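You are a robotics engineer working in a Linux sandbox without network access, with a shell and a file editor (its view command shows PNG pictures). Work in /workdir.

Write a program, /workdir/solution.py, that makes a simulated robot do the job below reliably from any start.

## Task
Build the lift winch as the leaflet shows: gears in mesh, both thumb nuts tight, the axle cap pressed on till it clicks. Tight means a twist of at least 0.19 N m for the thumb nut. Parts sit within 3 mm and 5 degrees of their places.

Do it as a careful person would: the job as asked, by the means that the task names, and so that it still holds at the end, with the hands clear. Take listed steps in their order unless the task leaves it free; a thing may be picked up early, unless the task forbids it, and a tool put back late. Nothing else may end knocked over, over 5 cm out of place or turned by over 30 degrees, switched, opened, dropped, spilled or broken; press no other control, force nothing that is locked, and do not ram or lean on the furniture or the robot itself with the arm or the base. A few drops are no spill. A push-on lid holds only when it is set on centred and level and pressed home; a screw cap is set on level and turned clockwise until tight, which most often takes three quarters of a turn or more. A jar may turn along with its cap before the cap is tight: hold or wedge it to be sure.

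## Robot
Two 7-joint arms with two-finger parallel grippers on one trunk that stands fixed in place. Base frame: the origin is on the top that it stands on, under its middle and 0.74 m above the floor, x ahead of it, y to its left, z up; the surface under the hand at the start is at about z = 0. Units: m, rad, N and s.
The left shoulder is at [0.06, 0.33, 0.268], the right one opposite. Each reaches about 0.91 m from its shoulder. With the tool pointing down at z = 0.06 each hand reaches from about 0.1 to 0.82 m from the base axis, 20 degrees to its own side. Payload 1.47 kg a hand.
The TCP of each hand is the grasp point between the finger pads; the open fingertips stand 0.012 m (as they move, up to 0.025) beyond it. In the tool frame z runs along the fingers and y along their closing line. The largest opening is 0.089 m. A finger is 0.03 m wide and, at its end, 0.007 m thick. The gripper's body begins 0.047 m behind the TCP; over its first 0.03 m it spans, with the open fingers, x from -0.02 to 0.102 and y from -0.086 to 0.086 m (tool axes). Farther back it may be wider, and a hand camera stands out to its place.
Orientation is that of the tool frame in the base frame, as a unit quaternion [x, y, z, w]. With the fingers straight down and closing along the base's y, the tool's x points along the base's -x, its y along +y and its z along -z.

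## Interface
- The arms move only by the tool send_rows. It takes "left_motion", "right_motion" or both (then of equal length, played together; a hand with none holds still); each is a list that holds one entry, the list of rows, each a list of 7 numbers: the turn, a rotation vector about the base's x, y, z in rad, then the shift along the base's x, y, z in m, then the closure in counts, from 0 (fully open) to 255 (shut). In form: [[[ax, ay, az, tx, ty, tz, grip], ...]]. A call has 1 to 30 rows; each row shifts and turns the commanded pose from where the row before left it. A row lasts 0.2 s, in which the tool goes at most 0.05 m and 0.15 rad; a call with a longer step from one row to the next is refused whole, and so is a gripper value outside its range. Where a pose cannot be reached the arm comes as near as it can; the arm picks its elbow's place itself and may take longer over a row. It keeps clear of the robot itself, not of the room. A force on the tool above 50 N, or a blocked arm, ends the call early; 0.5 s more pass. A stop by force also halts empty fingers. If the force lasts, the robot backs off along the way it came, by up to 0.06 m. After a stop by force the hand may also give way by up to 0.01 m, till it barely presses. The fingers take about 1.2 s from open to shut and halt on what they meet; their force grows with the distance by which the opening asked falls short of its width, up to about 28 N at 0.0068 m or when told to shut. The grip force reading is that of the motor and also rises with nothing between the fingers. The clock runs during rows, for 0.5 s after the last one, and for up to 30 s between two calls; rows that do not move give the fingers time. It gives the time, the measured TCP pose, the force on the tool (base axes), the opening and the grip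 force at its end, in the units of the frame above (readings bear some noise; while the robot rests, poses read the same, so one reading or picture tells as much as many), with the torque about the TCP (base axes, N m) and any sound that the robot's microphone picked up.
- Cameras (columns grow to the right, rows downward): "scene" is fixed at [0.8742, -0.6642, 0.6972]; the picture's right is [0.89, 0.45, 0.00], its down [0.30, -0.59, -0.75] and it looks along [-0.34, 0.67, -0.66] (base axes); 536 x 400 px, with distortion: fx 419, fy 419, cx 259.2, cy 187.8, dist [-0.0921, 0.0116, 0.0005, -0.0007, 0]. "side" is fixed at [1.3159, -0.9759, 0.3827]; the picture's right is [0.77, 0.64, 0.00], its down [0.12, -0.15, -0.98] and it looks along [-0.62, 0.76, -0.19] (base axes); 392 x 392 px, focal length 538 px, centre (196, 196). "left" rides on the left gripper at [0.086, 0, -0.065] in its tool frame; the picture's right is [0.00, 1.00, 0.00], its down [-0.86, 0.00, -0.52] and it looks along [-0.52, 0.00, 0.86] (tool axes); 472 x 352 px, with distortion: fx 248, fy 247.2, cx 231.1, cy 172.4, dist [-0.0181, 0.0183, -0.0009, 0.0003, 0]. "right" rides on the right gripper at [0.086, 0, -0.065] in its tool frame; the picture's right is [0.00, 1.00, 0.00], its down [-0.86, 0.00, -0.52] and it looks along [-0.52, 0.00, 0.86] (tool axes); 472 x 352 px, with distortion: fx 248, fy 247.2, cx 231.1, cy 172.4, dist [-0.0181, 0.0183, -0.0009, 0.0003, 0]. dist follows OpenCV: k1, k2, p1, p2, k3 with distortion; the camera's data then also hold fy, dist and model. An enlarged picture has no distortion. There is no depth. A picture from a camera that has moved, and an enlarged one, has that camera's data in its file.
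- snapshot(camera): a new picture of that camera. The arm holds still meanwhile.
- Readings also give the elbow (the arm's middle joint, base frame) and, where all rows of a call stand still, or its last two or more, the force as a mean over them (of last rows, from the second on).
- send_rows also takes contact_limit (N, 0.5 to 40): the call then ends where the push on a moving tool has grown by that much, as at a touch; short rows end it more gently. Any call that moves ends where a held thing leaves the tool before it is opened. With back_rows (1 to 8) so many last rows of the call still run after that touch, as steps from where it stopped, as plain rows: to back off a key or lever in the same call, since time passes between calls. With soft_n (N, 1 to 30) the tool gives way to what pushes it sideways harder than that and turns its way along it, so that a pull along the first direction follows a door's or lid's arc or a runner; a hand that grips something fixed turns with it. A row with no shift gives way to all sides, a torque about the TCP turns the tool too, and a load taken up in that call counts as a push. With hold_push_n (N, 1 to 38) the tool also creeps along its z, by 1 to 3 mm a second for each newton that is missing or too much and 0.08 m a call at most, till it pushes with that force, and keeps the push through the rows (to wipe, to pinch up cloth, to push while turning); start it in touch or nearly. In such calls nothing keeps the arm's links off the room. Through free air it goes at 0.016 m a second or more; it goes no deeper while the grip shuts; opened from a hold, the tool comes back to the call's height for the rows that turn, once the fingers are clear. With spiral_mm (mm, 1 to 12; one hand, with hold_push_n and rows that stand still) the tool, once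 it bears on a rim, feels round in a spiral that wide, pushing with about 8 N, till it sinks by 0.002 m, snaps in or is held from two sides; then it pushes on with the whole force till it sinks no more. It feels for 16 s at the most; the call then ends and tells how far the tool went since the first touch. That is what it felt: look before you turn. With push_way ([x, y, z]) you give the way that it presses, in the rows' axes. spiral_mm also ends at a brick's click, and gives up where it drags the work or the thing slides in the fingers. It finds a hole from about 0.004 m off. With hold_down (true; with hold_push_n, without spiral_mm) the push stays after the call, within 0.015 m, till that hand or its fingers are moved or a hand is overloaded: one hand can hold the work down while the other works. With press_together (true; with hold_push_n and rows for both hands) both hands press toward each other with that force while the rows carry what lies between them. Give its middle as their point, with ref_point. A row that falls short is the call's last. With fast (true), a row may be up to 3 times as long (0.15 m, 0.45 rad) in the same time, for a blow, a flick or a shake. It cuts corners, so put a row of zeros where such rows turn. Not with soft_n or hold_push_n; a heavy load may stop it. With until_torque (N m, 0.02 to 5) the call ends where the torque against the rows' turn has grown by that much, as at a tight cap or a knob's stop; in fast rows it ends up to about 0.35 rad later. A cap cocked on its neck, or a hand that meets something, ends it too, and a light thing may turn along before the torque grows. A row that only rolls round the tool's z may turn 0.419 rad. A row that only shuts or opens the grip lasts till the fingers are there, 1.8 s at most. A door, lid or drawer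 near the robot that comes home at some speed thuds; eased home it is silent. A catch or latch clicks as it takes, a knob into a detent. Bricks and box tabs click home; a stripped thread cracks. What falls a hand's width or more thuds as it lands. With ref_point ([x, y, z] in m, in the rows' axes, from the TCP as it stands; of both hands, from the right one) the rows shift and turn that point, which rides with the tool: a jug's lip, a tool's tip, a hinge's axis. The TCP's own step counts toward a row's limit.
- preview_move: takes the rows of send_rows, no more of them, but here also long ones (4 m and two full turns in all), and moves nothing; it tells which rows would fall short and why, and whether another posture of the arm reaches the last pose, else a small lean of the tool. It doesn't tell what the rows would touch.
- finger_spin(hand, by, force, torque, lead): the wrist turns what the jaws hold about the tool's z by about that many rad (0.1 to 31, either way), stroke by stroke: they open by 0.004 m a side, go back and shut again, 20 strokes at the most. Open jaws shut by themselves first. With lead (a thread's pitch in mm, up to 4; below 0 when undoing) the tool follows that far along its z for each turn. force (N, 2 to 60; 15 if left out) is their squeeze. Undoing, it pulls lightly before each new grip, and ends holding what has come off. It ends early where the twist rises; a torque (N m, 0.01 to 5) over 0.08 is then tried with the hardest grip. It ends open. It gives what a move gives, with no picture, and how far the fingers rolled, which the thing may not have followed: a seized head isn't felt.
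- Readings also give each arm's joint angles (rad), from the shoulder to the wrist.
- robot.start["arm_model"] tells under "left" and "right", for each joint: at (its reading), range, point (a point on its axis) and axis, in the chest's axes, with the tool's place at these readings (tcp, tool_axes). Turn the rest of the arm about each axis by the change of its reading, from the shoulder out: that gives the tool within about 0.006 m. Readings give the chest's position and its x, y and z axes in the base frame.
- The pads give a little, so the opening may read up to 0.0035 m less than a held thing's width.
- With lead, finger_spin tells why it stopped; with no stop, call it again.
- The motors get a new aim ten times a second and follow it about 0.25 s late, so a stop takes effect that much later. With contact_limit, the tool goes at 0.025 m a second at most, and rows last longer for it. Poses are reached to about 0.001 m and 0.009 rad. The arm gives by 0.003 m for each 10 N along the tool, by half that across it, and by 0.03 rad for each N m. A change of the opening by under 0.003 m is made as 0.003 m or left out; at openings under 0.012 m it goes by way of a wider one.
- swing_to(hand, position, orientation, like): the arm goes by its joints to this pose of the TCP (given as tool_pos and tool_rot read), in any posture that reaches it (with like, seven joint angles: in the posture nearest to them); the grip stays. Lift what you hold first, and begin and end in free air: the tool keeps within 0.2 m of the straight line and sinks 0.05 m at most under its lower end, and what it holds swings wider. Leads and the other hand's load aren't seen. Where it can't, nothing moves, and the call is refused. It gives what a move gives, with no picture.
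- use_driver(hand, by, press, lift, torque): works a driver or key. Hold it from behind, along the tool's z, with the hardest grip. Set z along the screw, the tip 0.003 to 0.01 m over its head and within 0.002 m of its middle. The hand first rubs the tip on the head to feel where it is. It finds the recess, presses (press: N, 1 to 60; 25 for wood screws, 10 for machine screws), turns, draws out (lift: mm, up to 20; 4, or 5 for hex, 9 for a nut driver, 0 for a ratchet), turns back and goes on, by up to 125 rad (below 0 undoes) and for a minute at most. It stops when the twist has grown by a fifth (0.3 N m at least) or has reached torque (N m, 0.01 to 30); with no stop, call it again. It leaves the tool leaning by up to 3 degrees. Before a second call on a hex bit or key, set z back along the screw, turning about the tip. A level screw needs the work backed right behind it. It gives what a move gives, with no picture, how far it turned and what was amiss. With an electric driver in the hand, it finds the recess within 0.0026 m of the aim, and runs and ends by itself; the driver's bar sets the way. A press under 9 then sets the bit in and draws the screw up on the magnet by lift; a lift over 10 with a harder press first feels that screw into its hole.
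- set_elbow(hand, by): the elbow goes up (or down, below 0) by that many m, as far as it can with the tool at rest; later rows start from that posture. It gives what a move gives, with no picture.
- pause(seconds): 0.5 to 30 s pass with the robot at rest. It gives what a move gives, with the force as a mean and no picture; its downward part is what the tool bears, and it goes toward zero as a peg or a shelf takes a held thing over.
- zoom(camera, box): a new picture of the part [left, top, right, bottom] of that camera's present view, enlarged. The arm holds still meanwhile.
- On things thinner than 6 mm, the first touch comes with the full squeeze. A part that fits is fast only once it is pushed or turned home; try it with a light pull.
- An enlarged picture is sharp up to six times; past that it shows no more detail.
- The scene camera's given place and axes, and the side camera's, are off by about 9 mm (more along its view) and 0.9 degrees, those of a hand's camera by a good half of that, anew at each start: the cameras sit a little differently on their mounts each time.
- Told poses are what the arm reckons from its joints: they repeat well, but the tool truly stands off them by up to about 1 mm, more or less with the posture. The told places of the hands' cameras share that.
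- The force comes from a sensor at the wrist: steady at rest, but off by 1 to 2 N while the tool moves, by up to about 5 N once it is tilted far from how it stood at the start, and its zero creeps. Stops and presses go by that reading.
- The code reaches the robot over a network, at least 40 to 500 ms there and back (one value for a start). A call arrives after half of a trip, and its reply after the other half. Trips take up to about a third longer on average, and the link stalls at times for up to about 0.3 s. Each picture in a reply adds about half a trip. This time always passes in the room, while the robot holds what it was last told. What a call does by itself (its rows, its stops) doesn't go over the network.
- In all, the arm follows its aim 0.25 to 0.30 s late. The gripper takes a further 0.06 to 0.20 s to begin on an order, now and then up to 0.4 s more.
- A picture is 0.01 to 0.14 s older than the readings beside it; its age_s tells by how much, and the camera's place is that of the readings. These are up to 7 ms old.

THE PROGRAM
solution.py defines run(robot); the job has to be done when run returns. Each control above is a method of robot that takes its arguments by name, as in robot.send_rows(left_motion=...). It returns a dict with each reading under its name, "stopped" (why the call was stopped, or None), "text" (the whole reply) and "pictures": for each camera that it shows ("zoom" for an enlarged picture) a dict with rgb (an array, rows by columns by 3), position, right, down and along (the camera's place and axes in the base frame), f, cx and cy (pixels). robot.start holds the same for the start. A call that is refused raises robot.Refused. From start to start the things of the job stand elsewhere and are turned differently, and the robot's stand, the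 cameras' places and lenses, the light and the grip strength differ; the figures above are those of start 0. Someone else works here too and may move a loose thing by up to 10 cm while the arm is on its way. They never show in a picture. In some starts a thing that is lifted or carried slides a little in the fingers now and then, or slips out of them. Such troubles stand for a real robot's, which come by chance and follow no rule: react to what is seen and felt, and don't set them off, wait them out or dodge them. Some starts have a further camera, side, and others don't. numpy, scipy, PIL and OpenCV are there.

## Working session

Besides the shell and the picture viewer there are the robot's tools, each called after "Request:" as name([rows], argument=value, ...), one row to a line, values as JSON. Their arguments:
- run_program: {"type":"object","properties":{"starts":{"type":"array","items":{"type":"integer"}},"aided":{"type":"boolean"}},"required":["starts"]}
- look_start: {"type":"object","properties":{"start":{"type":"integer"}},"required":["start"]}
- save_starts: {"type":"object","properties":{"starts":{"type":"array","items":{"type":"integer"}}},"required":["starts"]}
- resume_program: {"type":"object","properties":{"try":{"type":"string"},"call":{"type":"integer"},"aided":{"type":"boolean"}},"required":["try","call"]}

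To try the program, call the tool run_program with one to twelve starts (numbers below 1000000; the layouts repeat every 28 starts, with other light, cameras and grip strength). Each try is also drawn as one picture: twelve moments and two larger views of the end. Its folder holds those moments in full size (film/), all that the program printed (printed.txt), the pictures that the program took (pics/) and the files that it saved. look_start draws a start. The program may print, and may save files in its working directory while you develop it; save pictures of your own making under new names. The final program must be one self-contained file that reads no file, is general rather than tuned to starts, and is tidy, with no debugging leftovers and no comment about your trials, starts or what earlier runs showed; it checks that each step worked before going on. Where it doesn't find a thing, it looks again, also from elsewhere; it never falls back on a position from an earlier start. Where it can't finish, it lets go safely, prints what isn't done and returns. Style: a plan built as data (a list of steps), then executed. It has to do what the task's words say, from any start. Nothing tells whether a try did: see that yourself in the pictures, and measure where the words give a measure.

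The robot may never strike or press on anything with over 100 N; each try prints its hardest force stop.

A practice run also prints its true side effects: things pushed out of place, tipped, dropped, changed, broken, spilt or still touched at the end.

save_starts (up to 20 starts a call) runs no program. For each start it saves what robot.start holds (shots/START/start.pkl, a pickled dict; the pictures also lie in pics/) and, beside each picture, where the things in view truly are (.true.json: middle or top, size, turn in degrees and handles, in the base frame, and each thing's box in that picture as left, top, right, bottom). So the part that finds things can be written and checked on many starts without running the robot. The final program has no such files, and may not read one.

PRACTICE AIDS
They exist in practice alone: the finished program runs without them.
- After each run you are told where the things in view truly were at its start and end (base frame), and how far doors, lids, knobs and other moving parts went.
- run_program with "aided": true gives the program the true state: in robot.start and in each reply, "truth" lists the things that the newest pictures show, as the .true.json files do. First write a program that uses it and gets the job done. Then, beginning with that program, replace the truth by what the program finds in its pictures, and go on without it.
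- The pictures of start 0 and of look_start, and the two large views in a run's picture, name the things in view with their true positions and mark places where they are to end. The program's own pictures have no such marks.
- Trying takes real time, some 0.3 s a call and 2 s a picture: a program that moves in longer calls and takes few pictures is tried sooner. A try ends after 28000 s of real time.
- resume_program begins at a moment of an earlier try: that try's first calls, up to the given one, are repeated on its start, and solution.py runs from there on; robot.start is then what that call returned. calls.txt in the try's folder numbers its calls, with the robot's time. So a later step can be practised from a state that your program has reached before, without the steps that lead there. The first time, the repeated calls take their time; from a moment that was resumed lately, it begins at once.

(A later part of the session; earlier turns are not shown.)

```bash
cd /workdir && ls && ls dev src && wc -l src/*.py && cat dev/final.py && cat dev/build.py && cat dev/run_dev.py
```

```text
dev
pics
runs
shots
solution.py
src
start0
truth.pkl
dev:
__pycache__
build.py
cal0.pkl
cal10.pkl
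cal11.pkl
cal12.pkl
cal13.pkl
cal2.pkl
cal3.pkl
cal4.pkl
cal5.pkl
cal6.pkl
cal8.pkl
cal9.pkl
col.pkl
collect.py
corr1.pkl
devtools.py
ed.py
final.py
fing.pkl
lg
lib.py
mont.py
run_aided.py
run_dev.py
solution_dev_027.py
st.py
t_arm.py
t_arm2.py
t_big.py
t_cal.py
t_cal2.py
t_col.py
t_dim.py
t_dim2.py
t_f.py
t_fing.py
t_fing2.py
t_fing3.py
t_fing4.py
t_found.py
t_go.py
t_grip.py
t_hand.py
t_leaf.py
t_leaf2.py
t_leaf3.py
t_lean.py
t_mc.py
t_plan.py
t_ref.py
t_reg.py
t_s2.py
t_search.py
t_show.py
t_spots.py
t_tub.py
t_why.py
t_x.py
tmp.py
x_crank.py
x_entry.py
x_fing.py
x_leaf.py
x_nut.py
x_ref.py
x_spin.py
xl.py

src:
a_geometry.py
b_parts.py
c_fitting.py
d_search.py
e_chain.py
f_world.py
g_arm.py
h_grasps.py
j_job.py
k_plan.py
   228 src/a_geometry.py
    93 src/b_parts.py
   196 src/c_fitting.py
   189 src/d_search.py
   144 src/e_chain.py
   268 src/f_world.py
   267 src/g_arm.py
   201 src/h_grasps.py
   602 src/j_job.py
    35 src/k_plan.py
  2223 total
import glob,re
src=''.join(open(f).read() for f in sorted(glob.glob('/workdir/src/*.py')))
lines=[l for l in src.split('\n') if not re.match(r'\s*(if [^:]*: )?log\(',l)]
out='\n'.join(lines)
assert not re.search(r'(?<![.\w])log\(',out)
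compile(out,'solution.py','exec')
open('/workdir/solution.py','w').write(out)
print(len(lines),'lines; longest',max(map(len,lines)))
import glob,sys
src=''.join(open(f).read() for f in sorted(glob.glob('/workdir/src/*.py')))
tail=open('/workdir/dev/devtools.py').read()+open('/workdir/dev/'+sys.argv[1]).read()
for a in sys.argv[2:]: tail+='\n'+a+'\n'
compile(src+tail,'solution.py','exec')
open('/workdir/solution.py','w').write(src+tail)
RESUME=None; LAST=99; SKIP=()
def run(robot):
    robot=Counted(robot)
    if RESUME:
        job=load_state(robot,f'/workdir/runs/{RESUME[0]}/state{RESUME[1]}.pkl'); first=RESUME[1]
    else:
        _START[0]=dict(robot.start); job=Job(robot); first=0
    _JOB[0]=job
    for k,step in enumerate(PLAN):
        if k<first or k>LAST or k in SKIP: continue
        save_state(job,f'state{k}.pkl'); log('=====',k,step)
        if not job.carry_out(step): print('Not done from',k,step); break
    else: print('done')
    save_state(job,'state99.pkl')
    job.withdraw()
    import resource
    print('real',round(_tm.time()-_T0),'MB',resource.getrusage(0).ru_maxrss//1000)
```

```bash
cd /workdir && cat src/j_job.py src/k_plan.py
```

```text
# --------------------------------------------------------------------------------------
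# Looking
# --------------------------------------------------------------------------------------

# Where the left camera looks the table over from, against the board, with the hand's yaw.
STATIONS = (
    (((-0.255, 0.19, 0.45), 5), ((-0.045, 0.39, 0.42), -90), ((0.155, 0.17, 0.44), 180)),
    (((-0.17, 0.33, 0.37), -40), ((0.08, 0.28, 0.37), -135), ((-0.08, 0.2, 0.42), 90),
     ((-0.03, 0.06, 0.42), 140), ((-0.14, 0.04, 0.37), 30)),
)
CALIBRATION_VIEWS = ((250, 31, 0.27), (180, 20, 0.27), (90, 31, 0.27), (20, 45, 0.29), (20, 12, 0.27),
                     (135, 31, 0.28), (300, 31, 0.28), (55, 25, 0.28), (215, 25, 0.3))  # yaw, lean, distance


class Eyes:
    """Keeps the world up to date with the arms' cameras."""

    def __init__(self, world, arms):
        self.world, self.arms = world, arms

    def first_look(self):
        """Find the large things, moving nothing but the wrists."""
        world, near = self.world, []
        scene = [View(self.arms[0].snapshot("scene"), Camera())]
        for arm in self.arms:
            near.append(arm.whole_view())
            arm.roll_wrist(arm.joints[6] - np.copysign(np.pi, arm.joints[6]))
            near.append(arm.whole_view())
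        for thing, ahead in ((world.board, 0.5), (world.leaflet, 0.3)):
            thing.frame = shift(ahead)
            thing.frame, score = world.track(thing, scene, 0.25, range(-36, 37, 3), 12 * MM)
            log("scene", thing.name, score, thing.frame)
            frame, score = world.track(thing, near, 0.06, range(-9, 10, 3), 6 * MM)
            log("near", thing.name, score, frame, views=near, items=[(thing.shape, frame)])
            thing.frame = frame if score > 0.15 else thing.frame
        for views, least in ((scene, 0.2), (near, 0.12)):
            world.find_base(views)
            world.base.frame, score = world.track(world.base, near, 0.03, (0, 180), 5 * MM)
            log("near base", score, world.base.frame)
            if score > least:
                return
        raise Trouble("the base is not in sight")

    def calibrate(self, arm):
        """Find how the hand's camera sits, from views of the base and of the hand's own fingers."""
        base, views, anchors = self.world.base, [], []
        arm.set_fingers(40 * MM)
        for yaw, lean, distance in CALIBRATION_VIEWS:
            try:
                arm.travel(arm.facing(base.middle, arm.side * yaw, lean, distance))
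            except NoWay:
                log("no calibration view", yaw, lean)
                continue
            views.append(arm.look(base.middle, 0.2))
            if len(views) in (2, 3):
                view = arm.look(apply(arm.tool, (0, 0, 5 * MM)), 0.06)
                view.blinds = []
                anchors.append((jaws(arm.opening), arm.tool, view))
            if len(views) == 5:
                break
        if len(views) < 4:
            raise Trouble(f"the {arm.hand} camera cannot get round the base")
        frame, _ = fit(BASE, base.frame, views, (14, 10, 7, 5, 3, 1.5, 0.7), camera=arm.camera)
        frame, _ = best_of(fit(BASE, frame @ turn("z", yaw), views) for yaw in (0, 180))
        frame, _ = fit(BASE, frame, views, (4, 3, 2, 1, 0.6), camera=arm.camera, anchors=anchors)
        scores = [fit(BASE, frame, [view], (0.6,), leeway=(0.01, 0.01))[1] for view in views]
        log("calibrated", arm.hand, np.array(scores), frame, arm.camera.correction, [round(fit(*a[:2], [a[2]], (0.6,), leeway=(0.01, 0.01))[1], 2) for a in anchors])
        if min(scores) < 0.25:
            arm.camera.correction = np.eye(4)
            if np.median(scores) < 0.25:
                self.world.find_base([arm.whole_view(), arm.other.whole_view()])
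            raise Trouble(f"the {arm.hand} camera's views of the base do not agree")
        base.frame = frame

    def survey(self):
        """Look the table over; from further places too, if a part does not turn up."""
        world, views = self.world, []
        parts = [part for part in world.loose() if all(arm.part is not part for arm in self.arms)]
        for stations, least in zip(STATIONS, (0.75 * SURE, DOUBTFUL)):
            for arm in sorted(self.arms, key=Arm.is_parked):
                for (x, y, z), yaw in stations:
                    try:
                        arm.travel(arm.with_eye_at(apply(world.board.frame, (x, arm.side * y, z)), yaw))
                    except NoWay:
                        log("no station", arm.hand, x, y)
                        continue
                    views.append(arm.panorama())
            world.find_fixtures(views)
            world.align(views)
            if world.tub.frame is None:
                world.find_tub(views)
            world.find_clear_spots(views)
            world.find_parts(views, parts, least)
            log("surveyed", views=views, items=[(thing.shape, thing.frame) for thing in world.things()])
            missing = [part for part in parts if part.frame is None]
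            for part in missing:
                part.not_at.clear()
            if not missing:
                break
        world.stale = False

    def nearest_first(self, part):
        return sorted(self.arms, key=lambda arm: 0.06 * arm.is_parked() - arm.side * part.middle[1])

    def close_views(self, arm, part):
        """Views of the part, each from another side than the ones before."""
        yaws, taken = list(range(10, 360, 30)), []

        def awkwardness(yaw):
            eye = (arm.facing(part.middle, yaw, 35, 0.24) @ arm.mount)[:3, 3]
            likeness = sum(ramp(abs(wrap(yaw - other)), 95, 20) for other in taken)
            return (abs(wrap(yaw - heading(-arm.tool[:3, 0]))) / 200 + 2 * likeness
                    + 4 * self.world.hidden_share(part, eye))

        while yaws:
            yaw = min(yaws, key=awkwardness)
            yaws.remove(yaw)
            for lean, distance in ((35, 0.24), (45, 0.29), (25, 0.28)):
                try:
                    arm.travel(arm.facing(part.middle, yaw, lean, distance))
                except NoWay:
                    continue
                taken.append(yaw)
                yield arm.look(part.middle, 0.07 + 1.3 * part.shape.radius)
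                break

    def inspect(self, part):
        """Look closely at a part that is not fitted yet, and fix its pose. Returns the arm that looked."""
        frame, score = None, 0.0
        for arm in self.nearest_first(part):
            views = []
            for view in self.close_views(arm, part):
                views.append(view)
                if len(views) >= 2:
                    frame, score = self.world.close_fit(part, views)
                    if len(views) == 4 or score > SURE and (len(views) == 3 or part.kind.tilt(frame) < 30):
                        break
            if len(views) >= 2:
                break
        log("inspected", part.name, arm.hand, score, frame, part.frame, views=views, items=[(part.shape, frame)])
        if score < DOUBTFUL + 0.04:
            part.not_at.append(apply(part.frame, part.shape.core.mean(0)))
            part.frame, self.world.stale = None, True
            raise Trouble(f"the {part.name} is not where it was seen")
        part.frame = frame
        return arm

    def read_turn(self, part):
        """Fix how a fitted part is turned on its pin."""
        views = itertools.chain(*(self.close_views(arm, part) for arm in self.nearest_first(part)))
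        views, blinds = list(itertools.islice(views, 2)), self.world.blinds([part])
        frame, score = best_of(fit(part.shape, part.frame @ turn("z", roll), views, (2, 1, 0.6), blinds,
                                   (2, (0.01, 0.01, 10))) for roll in range(0, part.kind.period, 10))
        log("turn read", score, inverse(self.world.base.frame) @ frame, views=views, items=[(part.shape, frame, blinds)])
        part.seat = part.seat @ turn("z", heading((inverse(part.frame) @ frame)[:3, 0]))
        self.world.place_base(self.world.base.frame)

    def last_look(self, arm, part):
        """How the part stands against its known pose, seen from just above it."""
        view = arm.look(part.middle, 0.04 + 2 * part.shape.radius)
        plain = Thing(part.name, part.shape, "any")
        frame, score = refine(plain, part.frame, [view], 2 * MM, self.world.blinds([part]), leeway=((2, 2, 0.2), 0.01))
        log("last look", score, inverse(part.frame) @ frame, views=[view], items=[(part.shape, frame)])
        if score < 0.16 and view.shows(apply(frame, part.shape.core), self.world.blinds([part])).mean() > 0.5:
            raise Trouble(f"the {part.name} is no longer under the hand")
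        return frame @ inverse(part.frame) if score > 0.3 else np.eye(4)

    def sight_held_part(self, arm):
        """Fix the held part's pose in the hand; it may have slid or turned between the pads."""
        part, tool = Thing(arm.part.name, arm.part.shape, "any"), arm.tool
        frame = tool @ arm.hold
        view = arm.look(apply(frame, part.shape.middle / 2), 0.045 + 2 * part.shape.radius)
        view.blinds.append((Volume(fingers(arm.opening / MM - 2.5)), tool @ shift(z=-2.2 * MM)))
        held, score = refine(part, frame, [view], 2 * MM, leeway=((3, 1, 1), (0.05, 3, 5)), axes=tool[:3, :3])
        middle = pose(apply(frame, part.shape.middle))
        frames = [middle @ turn(tool[:3, 1], pitch) @ inverse(middle) @ frame for pitch in range(-40, 41, 10)]
        offsets = lattice(20 * MM, 1.5 * MM)[:, (0, 2, 1)] @ tool[:3, :3].T
        slid, slid_score = locate(part, frames, offsets, [view], 1.5 * MM, tries=6,
                                  leeway=((8, 1, 8), (0.05, 10, 5)), axes=tool[:3, :3])
        log("in hand", score, inverse(tool) @ held @ inverse(arm.hold), slid_score, inverse(tool) @ slid @ inverse(arm.hold), views=[view], items=[(part.shape, held), (part.shape, slid)])
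        moved = np.linalg.norm((slid - frame)[:3, 3]) / (30 * MM) + angle_between(slid[:3, 2], frame[:3, 2]) / 45
        arm.hold = inverse(tool) @ (slid if slid_score > (1.3 + 0.5 * moved ** 2) * score else held)

    def sight_base(self, arm):
        """Fix the base's pose as this hand sees it from here."""
        base = self.world.base
        view = arm.look(base.middle, 0.16)
        blinds = self.world.blinds([base]) + ([(arm.part.shape.bulk, arm.tool @ arm.hold)] if arm.part else [])
        starts = [((0, 0, 0), (4, 2, 1, 0.6)), *((offset, (2, 1, 0.6)) for offset in lattice(2 * MM, 2 * MM))]
        frame, score = best_of(fit(BASE, base.frame @ pose(offset), [view], reaches, blinds,
                                   ((10, 10, 1), (0.01, 0.01, 5))) for offset, reaches in starts)
        log("base", score, inverse(base.frame) @ frame, views=[view], items=[(BASE, frame, blinds)])
        if score < 0.22:
            self.world.stale = True
            raise Trouble("the base is not where it was")
        self.world.place_base(frame)

    def gauge(self, arm, part, seat):
        """The pose on the base of a part that is somewhere up its pin from the seat, and a score."""
        base = self.world.base.frame
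        view = arm.look(apply(base @ seat, part.shape.middle), 0.05 + 2 * part.shape.radius)
        frames = [base @ seat @ turn("z", roll) for roll in np.arange(0, part.kind.period % 360 or 1, 10)]
        blinds = self.world.blinds([part]) + ([(arm.part.shape.bulk, arm.tool @ arm.hold)] if arm.part else [])
        frame, score = locate(Thing(part.name, part.shape, "any"), frames, np.outer(range(-2, 25), base[:3, 2] * MM),
                              [view], 1.2 * MM, blinds, tries=5, leeway=((0.3, 0.3, 3), (0.01, 0.01, 10)))
        log("gauged", part.name, score, inverse(base) @ frame, views=[view], items=[(part.shape, frame, blinds)])
        return inverse(base) @ frame, score


# --------------------------------------------------------------------------------------
# Handling the parts
# --------------------------------------------------------------------------------------

NUT_PITCH, NUT_TORQUE = 1 * MM, 0.28  # the job asks for 0.19 N m at the least


@dataclass
class Step:
    action: str  # the Job method that does it
    subject: str
    pins: tuple = ()
    seat: float = 0  # the height of the part's underside over the base's when the step is done, in mm
    meets: float = 0  # the height at which the part has to find its way, if not the pin's tip
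    holes: tuple = (0,)  # the places along the part that have to find it
    wiggle: tuple = ()  # the turns to try in order, where teeth or a square have to match
    pointing: float = 0  # its turn against the base
    square_of: str = ""  # the part on whose square it goes

    def __str__(self):
        return f"{self.action.replace('_', ' ')}: {self.subject}" + f" ({', '.join(self.pins)})" * bool(self.pins)

    @property
    def top(self):
        return max(PINS[pin][1] for pin in self.pins)

    @property
    def place(self):
        """The part's pose on the base."""
        return shift(np.mean([PINS[pin][0] for pin in self.pins]) * MM, 0, self.seat * MM) @ turn("z", self.pointing)

    def is_met_by(self, kind, frame):
        """Whether a part at this pose on the base is in its place."""
        off = inverse(self.place) @ frame
        turned = kind.period == 360 and abs(heading(off[:3, 0])) > 4
        return np.abs(off[:3, 3]).max() < 3 * MM and angle_between(off[:3, 2], UP) < 8 and not turned


class Hunch:
    """Guesses at how far a held part's true way onto its pins lies from the aimed pose."""

    CAPTURE = 1.15 * MM

    def __init__(self, aimed, tool, holes):
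        random = np.random.default_rng(0)
        spin = np.degrees(0.45 / max(holes)) if len(holes) > 1 else 0
        errors = random.standard_t(4, (900, 3)) * (1.1 * MM, 0.7 * MM, spin)
        errors[0] = 0
        level = tip_over(tool[:3, 2], -UP)[:3, :3] @ tool[:3, :3]
        centre = pose(aimed[:3, 3])
        self.changes = [pose(level @ (x, y, 0)) @ centre @ turn("z", yaw) @ inverse(centre) for x, y, yaw in errors]
        self.holes = np.outer(holes, (MM, 0, 0))
        self.places = np.array([apply(change @ aimed, self.holes)[:, :2] for change in self.changes])
        self.weights, self.tried = np.ones(len(errors)), 0

    def enters(self, places):
        off = np.linalg.norm(self.places - places, axis=2).max(1)
        return 1 / (1 + (off / self.CAPTURE) ** 6)

    def best(self):
        self.tried = np.argmax([self.enters(places) @ self.weights for places in self.places])
        return self.changes[self.tried]

    def missed(self, frame):
        """The part did not enter at this pose, where it ended up on the last try."""
        self.weights *= 1 - 0.92 * self.enters(apply(frame, self.holes)[:, :2])
        self.weights *= 1 - 0.4 * self.enters(self.places[self.tried])


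class Job:
    ATTEMPTS = 10

    def __init__(self, robot):
        self.world, self.readings = World(), dict(robot.start)
        self.arms = [Arm(robot, self.readings, self.world, hand) for hand in ("right", "left")]
< truncated lines 287-360 >
...orld.base.frame @ place, sweep))
            if transfer:
                break
            self.relocate(arm, part)
        else:
            raise Trouble(f"the {part.name} cannot be brought into a pose to take it from")
        arm, seat = transfer.arm, inverse(world.base.frame) @ transfer.goal
        self.pick(part, transfer)
        self.thread(arm, step, seat)
        felt = self.bring_home(arm, step)
        if felt and step.square_of:
            arm.twist(arm.aim @ arm.hold, wrap(step.pointing - heading(self.held_pose(arm)[:3, 0])), until_torque=0.2)
        reached = self.held_pose(arm)
        log("reached", felt, reached)
        self.let_go(arm)
        part.frame = world.base.frame @ step.place @ turn("z", heading(reached[:3, 0]) - step.pointing)
        self.eyes.sight_base(arm)
        seen, score = self.eyes.gauge(arm, part, inverse(world.base.frame) @ part.frame)
        if not (felt and score > 0.25 and step.is_met_by(part.kind, seen)):
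            part.frame = world.base.frame @ seen
            self.eyes.inspect(part)
            seen = inverse(world.base.frame) @ part.frame
            if not step.is_met_by(part.kind, seen):
                raise Trouble(f"the {part.name} has not gone home")
        self.book(part, step, seen)

    def tighten(self, step):
        """Spin the nut down its stud till the twist rises."""
        nut = self.fitted_at(step)
        centred = [grasp for grasp in grasps(nut.kind, 0) if abs(grasp.tool[0, 3]) < 0.1 * MM]
        arm, stance = self.go_over(nut, step, min(centred, key=lambda grasp: grasp.cost))
        nut.seat = self.eyes.gauge(arm, nut, step.place)[0]
        to_go = nut.seat[2, 3] - step.seat * MM
        arm.roll_wrist(np.copysign(np.pi / 2, arm.joints[6]))  # so that half-turn strokes stay off its limits
        for _ in range(8):
            goal = self.world.base.frame @ shift(z=max(0, to_go)) @ stance
            upright = tip_over(arm.tool[:3, 2], goal[:3, 2]) @ arm.tool
            arm.check(arm.glide_true(pose(goal[:3, 3], upright[:3, :3]), contact_limit=5))
            reply = arm.call("finger_spin", hand=arm.hand, by=12.5, force=20, torque=NUT_TORQUE, lead=NUT_PITCH / MM)
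            arm.aim, stopped = arm.tool, reply["stopped"]
            to_go -= reply.get("fingers rolled", 0) / (2 * np.pi) * NUT_PITCH
            log("spun", stopped, to_go, reply.get("fingers rolled"), arm.force, arm.joints, inverse(self.world.base.frame @ stance) @ arm.tool, reply["text"][-200:])
            if stopped:
                break
        arm.set_fingers(arm.width + APPROACH_PLAY)
        arm.rise()
        self.eyes.sight_base(arm)
        seen, _ = self.eyes.gauge(arm, nut, step.place)
        if "torque" not in (stopped or "") or not step.is_met_by(nut.kind, seen):
            raise Trouble(f"the nut is not tight on the plate ({stopped})")
        self.book(nut, step, seen)

    def press(self, step):
        """Press the cap home with the shut fingers' tips."""
        cap = self.fitted_at(step)
        tips = shift(z=cap.kind.height * MM) @ DOWN @ shift(z=-fingertip(0))
        arm, stance = self.go_over(cap, step, Grasp(np.eye(4), tips, 0, tuple(range(0, 360, 15)), 0))
        arm.set_fingers(0)
        arm.glide_true(self.world.base.frame @ stance, contact_limit=3)
        log("on cap", inverse(self.world.base.frame @ stance) @ arm.tool, arm.force)
        for force in (15, 28, 38, 38):
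            sideways = (arm.force - arm.idle_force) * (1, 1, 0) * 0.2 * MM
            arm.follow([pose(sideways * share) @ arm.aim for share in np.linspace(0, 1, 15)], hold_push_n=force)
            log("pressed", force, inverse(self.world.base.frame @ stance) @ arm.tool, arm.force)
            if self.world.cap_clicked:
                break
        arm.rise()
        arm.set_fingers(50 * MM)
        self.eyes.sight_base(arm)
        seen, _ = self.eyes.gauge(arm, cap, step.place)
        if not (self.world.cap_clicked and step.is_met_by(cap.kind, seen)):
            raise Trouble("the cap has not clicked home")
        self.book(cap, step, seen)

    # Their parts

    def choose(self, step):
        """The loose part to use for the step."""
        parts = [part for part in self.world.loose() if part.name == step.subject]
        if all(part.frame is None for part in parts):
            self.eyes.survey()
        parts = [part for part in parts if part.frame is not None]
        if not parts:
            raise Hopeless(f"the {step.subject} is nowhere to be seen")
        place = (self.world.base.frame @ step.place)[:3, 3]
        return min(parts, key=lambda part: np.linalg.norm(part.middle - place))

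    def fitted_at(self, step):
        return min((part for part in self.world.fitted() if part.name == step.subject),
                   key=lambda part: np.linalg.norm((part.seat - step.place)[:3, 3]))

    def book(self, part, step, seen):
        part.seat = step.place @ turn("z", heading(seen[:3, 0]) - step.pointing)
        self.world.place_base(self.world.base.frame)

    def plan(self, arm, planner):
        """The planner's result for this arm, or for the other one if that is clearly better."""
        first = planner(arm)
        second = planner(arm.other) if first is None or first.cost > 2 else None
        return second if second and (first is None or second.cost < first.cost - 1) else first

    def relocate(self, arm, part):
        """Stand the part up on a clear spot, or else clear away what keeps the hand from it."""
        transfer = self.plan(arm, lambda each: plan_handling(each, part))
        if transfer is None and self.world.allow_closer():
            return
        if transfer is None:
            others = [other for other in self.world.loose() if other is not part and other.frame is not None]
            other = min(others, key=lambda other: np.linalg.norm(other.middle - part.middle), default=None)
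            if other and np.linalg.norm(other.middle - part.middle) < other.shape.radius + 0.08:
                part, arm = other, self.eyes.inspect(other)
                transfer = self.plan(arm, lambda each: plan_handling(each, part))
        if transfer is None:
            raise Hopeless(f"the hands cannot get at the {part.name}")
        self.pick(part, transfer)
        self.set_down(transfer.arm)

    def pick(self, part, transfer):
        arm, tool, width = transfer.arm, transfer.pick, transfer.grasp.width
        log("plan", part.name, arm.hand, transfer.cost, width, transfer.grasp.tool, tool, transfer.goal)
        way, planned = way_out(tool), inverse(tool) @ part.frame
        arm.set_fingers(width + APPROACH_PLAY)
        arm.travel(arm.raised(tool, way), tool)
        over = apply(part.frame, part.shape.corners)[:, 2].max() + 25 * MM - arm.lowest(tool)
        arm.check(arm.glide(pose(way * min(over, arm.lowest(arm.aim) - arm.lowest(tool)) / way[2]) @ tool, contact_limit=6))
        change = self.eyes.last_look(arm, part)
        part.frame, tool = change @ part.frame, change @ tool
        for rest in (6 * MM, 0):
            if arm.glide_true(pose(way * rest) @ tool, contact_limit=4):
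                if (arm.tool - tool)[:3, 3] @ way > 2.5 * MM:
                    self.world.bumps.append(Thing("bump", under_fingers(arm.opening), "any", frame=arm.tool))
                    arm.check("a finger met something")
                arm.glide(pose(way * 0.7 * MM) @ arm.aim)
                break
        hold = inverse(arm.tool) @ part.frame
        hold[:3, :3], hold[1, 3] = planned[:3, :3], planned[1, 3]
        arm.width = width
        arm.set_fingers(0)
        log("gripped", part.name, arm.opening, width, inverse(tool) @ arm.tool, arm.force)
        if not width - 4.5 * MM < arm.opening < width + 2 * MM:
            arm.set_fingers(width + APPROACH_PLAY)
            raise Trouble(f"the fingers did not close on the {part.name}")
        arm.part, arm.hold, part.frame, part.not_at = part, hold, None, []
        self.world.cap_clicked = False
        arm.check(arm.glide(pose(way * 25 * MM) @ arm.aim, contact_limit=12))
        arm.rise()

    def set_down(self, arm):
        self.eyes.sight_held_part(arm)
        tool = plan_landing(arm)
        if tool is None:
            raise Trouble(f"there is no place to set the {arm.part.name} down")
        log("landing", tool, tool @ arm.hold)
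        self.world.clear_spots.sort(key=lambda spot: np.linalg.norm((spot - (tool @ arm.hold)[:3, 3])[:2]) < 0.03)
        arm.travel(arm.raised(tool, way_out(tool)), tool)
        arm.glide_true(pose(-way_out(tool) * 8 * MM) @ tool, contact_limit=3)
        log("landed", inverse(tool) @ arm.tool, arm.force)
        self.let_go(arm)

    def let_go(self, arm):
        arm.part.frame, arm.part = arm.tool @ arm.hold, None
        arm.set_fingers(arm.width + RELEASE_PLAY + MM)
        arm.rise()

    def go_over(self, part, step, grasp):
        """Bring a hand over a part on the base. Returns the arm and its stance against the base."""
        goal, options = self.world.base.frame @ step.place, []
        for arm in self.arms:
            cost, tool = best_stance(arm, part, goal, grasp, APPROACH_PLAY, np.inf)
            if tool is not None:
                room = min((arm.link_room(joints, arm.other.parked_balls) for joints in arm.chain.postures(tool)
                            if joints[2] >= 0), default=0)  # the elbow wanders that way while the wrist spins
                options.append((cost + 0.5 * arm.is_parked() + 3 * ramp(room, 0.02, -0.02), arm, tool))
        if not options:
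            raise Hopeless(f"the hands cannot get at the {part.name}")
        _, arm, tool = min(options, key=lambda option: option[0])
        stance, arm.width = inverse(self.world.base.frame) @ tool, grasp.width
        arm.set_fingers(max(grasp.width + APPROACH_PLAY, 30 * MM))
        arm.travel(shift(z=12 * MM) @ arm.raised(tool), tool)
        self.eyes.sight_base(arm)
        return arm, stance

    def held_pose(self, arm):
        """The held part's pose against the base."""
        return inverse(self.world.base.frame) @ arm.tool @ arm.hold

    def height(self, arm):
        return self.held_pose(arm)[2, 3] / MM

    def over_seat(self, arm, seat, height):
        """The tool pose that has the held part over its seat, its underside at that height (mm)."""
        return self.world.base.frame @ shift(z=height * MM - seat[2, 3]) @ seat @ inverse(arm.hold)

    def lift(self, arm, by, **options):
        """Move the held part along its pin, by so many mm."""
        return arm.glide(pose(self.world.base.frame[:3, 2] * by * MM) @ arm.aim, **options)

    def thread(self, arm, step, seat):
        """Hold the part over its pins and feel for its way onto them."""
        arm.travel(arm.raised(self.over_seat(arm, seat, step.top + 16)), self.over_seat(arm, seat, step.seat))
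        arm.glide(self.over_seat(arm, seat, step.top + 16), contact_limit=4)
        self.eyes.sight_held_part(arm)
        self.eyes.sight_base(arm)
        final = self.over_seat(arm, seat, step.seat)
        if (slant(final) > 25 or arm.chain.solve(final, arm.joints) is None
                or self.world.room(gripper(arm.width + RELEASE_PLAY / 2), final) < -1.5 * MM):
            raise Trouble(f"the {arm.part.name} has slid too far in the fingers")
        meets = step.meets or step.top
        entry = min(8, 0.6 * (meets - step.seat))
        arm.glide_true(self.over_seat(arm, seat, step.top + 8), contact_limit=3)
        hunch = Hunch(self.over_seat(arm, seat, meets) @ arm.hold, arm.tool, step.holes)
        for touch in range(14):
            change = hunch.best()
            if not arm.glide_true(change @ self.over_seat(arm, seat, meets + 3), contact_limit=4):
                arm.glide_true(change @ self.over_seat(arm, seat, meets - entry - 3), contact_limit=5)
            log("touch", inverse(seat) @ inverse(self.world.base.frame) @ change @ self.world.base.frame @ seat, inverse(seat) @ self.held_pose(arm), self.height(arm), arm.force)
            early = self.height(arm) - meets + 0.5
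            if early < -entry:
                return
            hunch.missed(arm.tool @ arm.hold)
            self.lift(arm, 3)
            if touch == 0 and 2.5 < abs(early) < 9:
                arm.correct_depth(early * MM)
                hunch = Hunch(self.over_seat(arm, seat, meets) @ arm.hold, arm.tool, step.holes)
        raise Trouble(f"the {arm.part.name} does not find its pin")

    def bring_home(self, arm, step):
        """Slide the threaded part down, turning it where it is held up. Returns whether it got there."""
        for degrees in np.diff((0, 0, *step.wiggle)):
            if degrees:
                self.lift(arm, 3)
                arm.twist(arm.aim @ arm.hold, degrees)
            for limit in (6, 9, 12, 12, 12):
                self.lift(arm, step.seat - 5 - self.height(arm), contact_limit=limit)
                log("lowered", degrees, limit, self.held_pose(arm), arm.force)
                if self.height(arm) < step.seat + 3.5:
                    return True
                sideways = (arm.force - arm.idle_force) * (1, 1, 0)
                if np.linalg.norm(sideways) > 1.2:
                    arm.glide(pose(sideways * 0.2 * MM + unit(sideways) * 0.3 * MM) @ arm.aim)
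                elif step.wiggle:
                    break
        return False


# --------------------------------------------------------------------------------------
# The plan, in the leaflet's order
# --------------------------------------------------------------------------------------

PLAN = [
    Step("find", "board, leaflet and base"),
    Step("calibrate", "left camera"),
    Step("calibrate", "right camera"),
    Step("survey", "parts"),
    Step("fit", "double gear", ("blue",), 14),
    Step("fit", "brass collar", ("red",), 14),
    Step("fit", "drive pinion", ("yellow",), 14, wiggle=(15, -8, 8)),
    Step("fit", "drum gear", ("red",), 26, wiggle=(7.5, -4, 4)),
    Step("fit", "string drum", ("red",), 36, meets=64, wiggle=(15, 30, 45, 37, 22, 7, -7, -15, -22, -30, -37)),
    Step("fit", "white spacer", ("blue",), 36),
    Step("fit", "black pillar", ("front stud",), 14),
    Step("fit", "black pillar", ("back stud",), 14),
    Step("fit", "top plate", tuple(PINS), 65, meets=86.4, holes=(-85, 85)),
    Step("fit", "thumb nut", ("front stud",), 79.6),
    Step("tighten", "thumb nut", ("front stud",), 73),
    Step("fit", "thumb nut", ("back stud",), 79.6),
    Step("tighten", "thumb nut", ("back stud",), 73),
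    Step("fit", "winch crank", ("yellow",), 75, meets=87, holes=(-7, 7), pointing=-90, square_of="drive pinion"),
    Step("fit", "axle cap", ("yellow",), 90),
    Step("press", "axle cap", ("yellow",), 88),
]


def run(robot):
    job = Job(robot)
    left_to_do = list(itertools.dropwhile(job.carry_out, PLAN))
    job.withdraw()
    print("Not done: " + "; ".join(map(str, left_to_do)) if left_to_do else "The winch is built.")
```

```bash
cd /workdir && sed -n 280,365p src/j_job.py
```

```text
class Job:
    ATTEMPTS = 10

    def __init__(self, robot):
        self.world, self.readings = World(), dict(robot.start)
        self.arms = [Arm(robot, self.readings, self.world, hand) for hand in ("right", "left")]
        self.arms[0].other, self.arms[1].other = self.arms[1], self.arms[0]
        self.eyes = Eyes(self.world, self.arms)

    def carry_out(self, step):
        """Do the step, again after any trouble. Returns whether it worked."""
        for attempt in range(self.ATTEMPTS):
            try:
                if attempt:
                    self.recover()
                getattr(self, step.action)(step)
                self.world.keep_wide()
                return True
            except Trouble as trouble:
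                print(f"{step}: {trouble}")
                log("TROUBLE", trouble)
                if isinstance(trouble, Hopeless):
                    break
        return False

    def recover(self, look=True):
        """Get both hands empty and up, and the world up to date."""
        for arm in self.arms:
            if not arm.part and arm.counts == COUNTS[0]:
                arm.set_fingers(arm.width + RELEASE_PLAY)
            try:
                arm.rise(contact_limit=12)
            except Trouble:
                if not arm.part:
                    raise
                self.let_go(arm)
        if look and self.world.stale:
            self.eyes.survey()
        for arm in self.arms:
            if arm.part:
                self.set_down(arm)

    def withdraw(self):
        """Let go of anything still held and take the hands away from the work."""
        for attempt in range(4):
            try:
                for arm in self.arms:
                    if arm.part and attempt >= 2:
                        arm.glide(shift(z=-arm.lowest(arm.aim)) @ arm.aim, contact_limit=3)
                        self.let_go(arm)
                self.recover(look=False)
                for arm in self.arms:
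                    arm.park()
                return
            except Trouble as trouble:
                print(f"withdrawing: {trouble}")

    # The steps of the plan

    def find(self, _):
        self.eyes.first_look()

    def calibrate(self, step):
        self.eyes.calibrate(next(arm for arm in self.arms if arm.hand in step.subject))

    def survey(self, _):
        self.eyes.survey()

    def fit(self, step):
        """Bring the part onto its pins and down to its seat."""
        world, part, place = self.world, self.choose(step), step.place
        for shaft in (shaft for shaft in world.fitted() if shaft.name == step.square_of):
            self.eyes.read_turn(shaft)
            place = place @ turn("z", wrap(heading(shaft.seat[:3, 0]) - step.pointing, 90))
        for _ in range(5):
            arm = self.eyes.inspect(part)
            if step.is_met_by(part.kind, inverse(world.base.frame) @ part.frame):
                return self.book(part, step, inverse(world.base.frame) @ part.frame)
            sweep = (*step.wiggle, *heading((inverse(place) @ step.place)[:3, 0]) * np.array([0.5, 1]))
            transfer = self.plan(arm, lambda each: plan_transfer(each, part, world.base.frame @ place, sweep))
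            if transfer:
                break
            self.relocate(arm, part)
        else:
            raise Trouble(f"the {part.name} cannot be brought into a pose to take it from")
```

```bash
cd /workdir && cat src/h_grasps.py src/b_parts.py
```

```text
# --------------------------------------------------------------------------------------
# Choosing how to take a part
# --------------------------------------------------------------------------------------

APPROACH_PLAY, RELEASE_PLAY = 11 * MM, 7 * MM  # how much wider than the part the fingers open


@dataclass(eq=False)
class Grasp:
    """A way for the pads to lie on a part; it may be turned about the z of axis."""
    axis: np.ndarray
    tool: np.ndarray  # in the frame axis
    width: float
    turns: tuple
    cost: float

    def at(self, degrees):
        """The tool's pose in the part's frame."""
        return self.axis @ turn("z", degrees) @ self.tool


def pad_contact(tool, width, low, high):
    """The length of the band from low to high that lies well within the pads."""
    heights = np.arange(low + 0.25, high, 0.5) * MM
    tip, lengths = fingertip(width), []
    for aside in (-3 * MM, 3 * MM):
        x, _, z = apply(inverse(tool), np.c_[np.full_like(heights, aside), 0 * heights, heights]).T
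        lengths.append(0.5 * np.sum((np.abs(x) < PAD_HALF_WIDTH - 0.5 * MM) & (z < tip) & (z > tip - PAD_LENGTH)))
    return min(lengths)


@functools.cache
def grasps(kind, pitch):
    """The grasps across the bore, with the tool pitched by so many degrees from it."""
    found = []
    turns = (0,) if kind.flats else tuple(range(0, 360, 15))
    beyond = 12 * abs(np.sin(np.radians(pitch)))
    for rank, (width, low, high) in enumerate(kind.bands):
        stride = 4 if high - low > 15 else 1.25
        asides = range(-12, 13, 2) if pitch else (0,) if kind.flats else (0, 4, -4, 7.5, -7.5, 11, -11)
        depths = np.arange(low + 1 - beyond, high + beyond, stride)
        for place, aside, depth in itertools.product(kind.flats or (0,), asides, depths):
            tool = shift(aside * MM, 0, depth * MM) @ DOWN @ turn("y", pitch) @ shift(z=-fingertip(width * MM))
            contact = pad_contact(tool, width * MM, low, high)
            cost = rank + abs(aside) / 8 + 3 * abs(1 - contact / min(high - low, 22)) + abs(place) / 15
            for side in (0, 180) if kind.flats else (0,):
                grasp = Grasp(shift(place * MM) @ turn("z", side), tool, width * MM, turns, cost)
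                if contact >= 3 and kind.shape.bulk.gap(gripper((width + 3) * MM), grasp.at(0), 2 * MM) > MM:
                    found.append(grasp)
    return found


@functools.cache
def end_grasps(kind):
    """The grasps by the two ends."""
    axis = shift(z=kind.height / 2 * MM) @ turn("y", 90) if kind.flats else np.eye(4)
    low, high = np.sort(apply(inverse(axis), kind.shape.corners)[:, 2])[[0, -1]]
    if high - low + APPROACH_PLAY > OPENINGS[-1] * MM:
        return []
    found, around = [], tuple(range(0, 360, 15))
    for side, aside, past in itertools.product((90, -90), (0, 6, -6, 11, -11), (3, 5, 8)):
        tool = shift(z=(low + high) / 2) @ turn("x", side) @ shift(aside * MM, 0, past * MM - fingertip(high - low))
        for turns in zip(around) if kind.flats else [around]:
            found.append(Grasp(axis, tool, high - low, turns, 1 + abs(aside) / 8 + (8 - past) / 4))
    return found


def landings(kind, hold, width):
    """(cost, tool pose) for setting a part that is so held down at the origin, best first.

    The more upright the better; tilted by less than its foot allows, it settles by itself.
    """
    corners, hand = kind.shape.bulk.corners, gripper(width).corners
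    foot = np.abs(corners[corners[:, 2] < 2.5 * MM, 1]).max()
    tipping = np.degrees(np.arctan2(foot, kind.shape.core[:, 2].mean()))
    upright = wrap(np.degrees(np.arctan2(hold[0, 2], -hold[2, 2])), 180)
    found = []
    for pitch in (np.clip(upright, -65, 65), *range(-65, 66, 5)):
        tool = DOWN @ turn("y", pitch)
        frame = tool @ hold
        bottom, tilt = apply(frame, corners)[:, 2].min(), kind.tilt(frame)
        fall = max(0, bottom + 2 * MM - apply(tool, hand)[:, 2].min())
        topples, falls_back = ramp(tilt / tipping, 0.45, 1), ramp(tilt + tipping, 150, 180)
        cost = (pitch / 50) ** 2 + fall / (3 * MM) + tilt / 12 + 6 * topples + 12 * falls_back
        found.append((cost, pose((*-apply(frame, kind.shape.middle)[:2], fall - bottom)) @ tool))
    return sorted(found, key=lambda entry: entry[0])


@functools.cache
def handling_grasps(kind):
    """(cost, grasp) for all grasps, where the cost tells how well the part can be set down."""
    every = [grasp for pitch in range(-165, 181, 15) for grasp in grasps(kind, pitch)] + end_grasps(kind)
    return [(0.6 * grasp.cost + landings(kind, inverse(grasp.at(grasp.turns[0])), grasp.width)[0][0], grasp)
            for grasp in every]


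def stance_cost(arm, tool, width, play, part, sweep=()):
    """What speaks against having the hand at this pose; infinite if it cannot be there.

    sweep are further poses that the hand has to be free to take.
    """
    room, way = 3 * MM, way_out(tool)
    above = [pose(way * rise) @ tool for rise in (0, 12 * MM, 35 * MM, max(0.03, 0.155 - tool[2, 3]) / way[2])]
    stances = [(tool, width), *((each, width) for each in sweep), *((each, width + play) for each in above)]
    for frame, opening in stances:
        room = arm.world.room(gripper(opening), frame, [part], room)
        if room < 0:
            return np.inf
    postures = arm.postures(above[-1], tool)
    roll = max((np.linalg.norm(rotation_between(tool, each)) for each in sweep), default=0)
    if not postures or 2.9 - abs(postures[0][1][6]) < roll:
        return np.inf
    return postures[0][0] + 1.5 * (1 - room / (3 * MM))


@dataclass
class Transfer:
    """How a part is to be taken, and the pose that it is to be brought to, if one is chosen."""
    cost: float
    arm: Arm
    grasp: Grasp
    pick: np.ndarray  # the tool's pose
    goal: np.ndarray = None


def cheapest(options, extra_cost, bound=np.inf):
    """The (cost, option) with the least sum of its listed cost and its extra cost, under bound."""
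    best = bound, None
    for cost, option in sorted(options, key=lambda entry: entry[0]):
        if cost > best[0] - 0.25:
            break
        cost += extra_cost(option, best[0] - cost)
        if cost < best[0]:
            best = cost, option
    return best


def best_stance(arm, part, frame, grasp, play, bound, sweep=()):
    """The best (cost, tool pose) for the grasp on the part at the frame.

    sweep are the turns (degrees) about the bore that the hand has to be free to make.
    """
    def extra_cost(tool, _):
        turned = [frame @ turn("z", degrees) @ inverse(frame) @ tool for degrees in sweep]
        return stance_cost(arm, tool, grasp.width, play, part, turned)

    up = (frame @ grasp.axis)[2, :3]
    level = heading(up) if len(grasp.turns) > 1 and abs(up[2]) < 0.99 else 0
    tools = [frame @ grasp.at(level + degrees) for degrees in grasp.turns]
    options = [((slant(tool) / 40) ** 2 + 4 * tool[2, 1] ** 2, tool) for tool in tools if slant(tool) < 68]
    return cheapest(options, extra_cost, bound)


def plan_transfer(arm, part, goal, sweep):
    """The best way for the arm to bring the part to the goal, holding it along its bore; or None."""
    ends = {}

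    def both_ends(grasp, bound):
        picking, pick = best_stance(arm, part, part.frame, grasp, APPROACH_PLAY, bound)
        if pick is None:
            return np.inf
        placing, place = best_stance(arm, part, goal, grasp, RELEASE_PLAY, bound - picking, sweep)
        ends[grasp] = pick, place
        return np.inf if place is None else picking + placing

    cost, grasp = cheapest([(grasp.cost, grasp) for grasp in grasps(part.kind, 0)], both_ends)
    if grasp is None:
        return None
    pick, place = ends[grasp]
    return Transfer(cost, arm, grasp, pick, place @ inverse(pick) @ part.frame)


def plan_handling(arm, part):
    """The best way for the arm to take the part so as to set it down upright; or None."""
    picks = {}

    def picking(grasp, bound):
        cost, picks[grasp] = best_stance(arm, part, part.frame, grasp, APPROACH_PLAY, bound)
        return np.inf if picks[grasp] is None else cost

    cost, grasp = cheapest(handling_grasps(part.kind), picking)
    return None if grasp is None else Transfer(cost, arm, grasp, picks[grasp])


def plan_landing(arm):
    """The tool pose at which to set the held part down on a clear spot of the board; or None."""
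    world, part = arm.world, arm.part
    yard = Shape([cylinder(part.shape.radius / MM + 12, 3, 20, 12)])
    spots = [spot for spot in world.clear_spots if world.room(yard, pose(spot)) > 0] or world.clear_spots
    options = [(cost + 0.3 * rank, pose(spot) @ turn("z", yaw) @ tool)
               for cost, tool in landings(part.kind, arm.hold, arm.width)[:5]
               for rank, spot in enumerate(spots) for yaw in range(0, 360, 30)]

    def extra_cost(tool, _):
        if world.room(part.shape, tool @ arm.hold, [world.board]) < 0:
            return np.inf
        return stance_cost(arm, tool, arm.width, RELEASE_PLAY, part)

    return cheapest(options, extra_cost)[1]


# --------------------------------------------------------------------------------------
# The kit, in mm. Each part's frame has z along its bore and its origin under that bore.
# --------------------------------------------------------------------------------------

PINS = {"front stud": (-85, 86.4), "yellow": (-36.5, 98), "blue": (0, 72.4),
        "red": (36.5, 72.4), "back stud": (85, 86.4)}  # place along the base, height of the tip
BOARD_TOP = 12 * MM


def bores(radius, low, high, x=0):
    return [(ring(circle(radius, (x, 0)), low), -1), (ring(circle(radius, (x, 0)), high), 1)]


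def cylinder(radius, low, high, sides=24):
    return lathe((radius, low), (radius, high), sides=sides)


def tube(radius, height):
    return Shape([cylinder(radius, 0, height)], bores(3.4, 0, height))


BASE = Shape([prism(oblong(-104.2, 104.2, -44.5, 44.5), 0.8, 14)]
             + [lathe((3, 14), (3, top - 1.6), (2, top), at=(x, 0), sides=16) for x, top in PINS.values()],
             [(ring(circle(5.1, (x, -36), 16), 14.2), 1) for x in (-36.5, 0, 36.5)], spacing=4)
BOARD = Shape([prism(oblong(-150, 150, -330, 330), 0, 12)], spacing=10)
LEAFLET = Shape([apply(shift(z=3 * MM) @ turn("y", -29.5), prism(oblong(-3, 0, -210, 210), 0, 303))], spacing=10,
                hulls=[np.array([ring(oblong(-193, 0, -210, 210), 0), ring(oblong(-153, -149, -210, 210), 265)])])
TUB_RIM, TUB_LOAD = 86, 150  # heights of the wash tub beside the board, and of what lies in it


@dataclass(eq=False)
class Kind:
    shape: Shape
    colour: str
    height: float  # of its bore
    bands: tuple  # where the pads can take it: (width, from height, to height)
    count: int = 1
    reversible: bool = False  # fits either way up
    period: float = 0  # the turn about its bore after which it looks the same; 0 if round
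    flats: tuple = ()  # if it is taken by two flat sides: the places along x to take it at

    def tilt(self, frame):
        degrees = angle_between(frame[:3, 2], UP)
        return min(degrees, 180 - degrees) if self.reversible else degrees

    def likelihood(self, frame):
        return 1 - self.tilt(frame) / 1800

    def right_way_up(self, frame):
        if self.reversible and frame[2, 2] < 0:
            return frame @ shift(z=self.height * MM) @ turn("x", 180)
        return frame


KIT = {
    "double gear": Kind(
        Shape([cylinder(21.5, 0, 10, 48), cylinder(9.5, 10, 22)], bores(3.25, 0, 22),
              [cylinder(25.8, 0.5, 9), cylinder(13.8, 10, 21)]),
        "blue", 22, ((27.6, 12, 20), (51.6, 1, 9))),
    "drum gear": Kind(
        Shape([cylinder(21.5, 0, 10, 48), prism(square(11.8), 10, 18)], bores(3.3, 0, 18),
              [cylinder(25.8, 0.5, 9)]),
        "red", 18, ((51.6, 1, 9),), period=90),
    "drive pinion": Kind(
        Shape([cylinder(9.5, 0, 10), cylinder(7, 10, 61), prism(square(9.6), 61, 73)], bores(3.3, 0, 73),
              [cylinder(13.8, 0.5, 9)]),
        "gold", 73, ((14, 12, 61),), period=90),
    "string drum": Kind(
        Shape([cylinder(20, 0, 9, 32), cylinder(16.3, 9, 24), cylinder(20, 24, 28, 32)],
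              [bores(3.5, 0, 28)[1], (ring(square(12.8), 0), -1)]),
        "wood", 28, ((40, 0, 28),)),
    "winch crank": Kind(
        Shape([prism(oblong(-10, 32.8, -9.8, 9.8), 0, 12),
               lathe((5.4, 12), (5.4, 32.5), (4, 34), at=(27, 0), sides=16)],
              [(ring(square(10.5), 0), -1), (ring(square(10.5), 12), 1)]),
        "black", 12, ((19.6, 0, 12),), period=360, flats=(4, 12, 20)),
    "top plate": Kind(
        Shape([prism(oblong(-100, 100, -15, 15), 0, 8)],
              [mark for name, (x, _) in PINS.items()
               for mark in bores(7.6 if name == "yellow" else 3.55, 0, 8, x)], spacing=4),
        "white", 8, ((30, 0, 8),), reversible=True, period=360, flats=(0, 20, -20, 40, -40)),
    "black pillar": Kind(tube(9, 51), "black", 51, ((18, 0, 51),), count=2, reversible=True),
    "thumb nut": Kind(
        Shape([cylinder(12.3, 2, 11), cylinder(7, 0, 2)], bores(3.3, 0, 11)),
        "gold", 11, ((24.6, 2, 11),), count=2),
    "white spacer": Kind(tube(7, 28), "white", 28, ((14, 0, 28),), reversible=True),
    "brass collar": Kind(tube(8, 12), "gold", 12, ((16, 0, 12),), reversible=True),
    "axle cap": Kind(
        Shape([lathe((8, 0), (8, 12), (4.8, 14.5))], [bores(3, 0, 0)[0], (ring(circle(4.8), 14.5), 1)]),
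        "red", 14.5, ((16, 0, 12),)),
}
```

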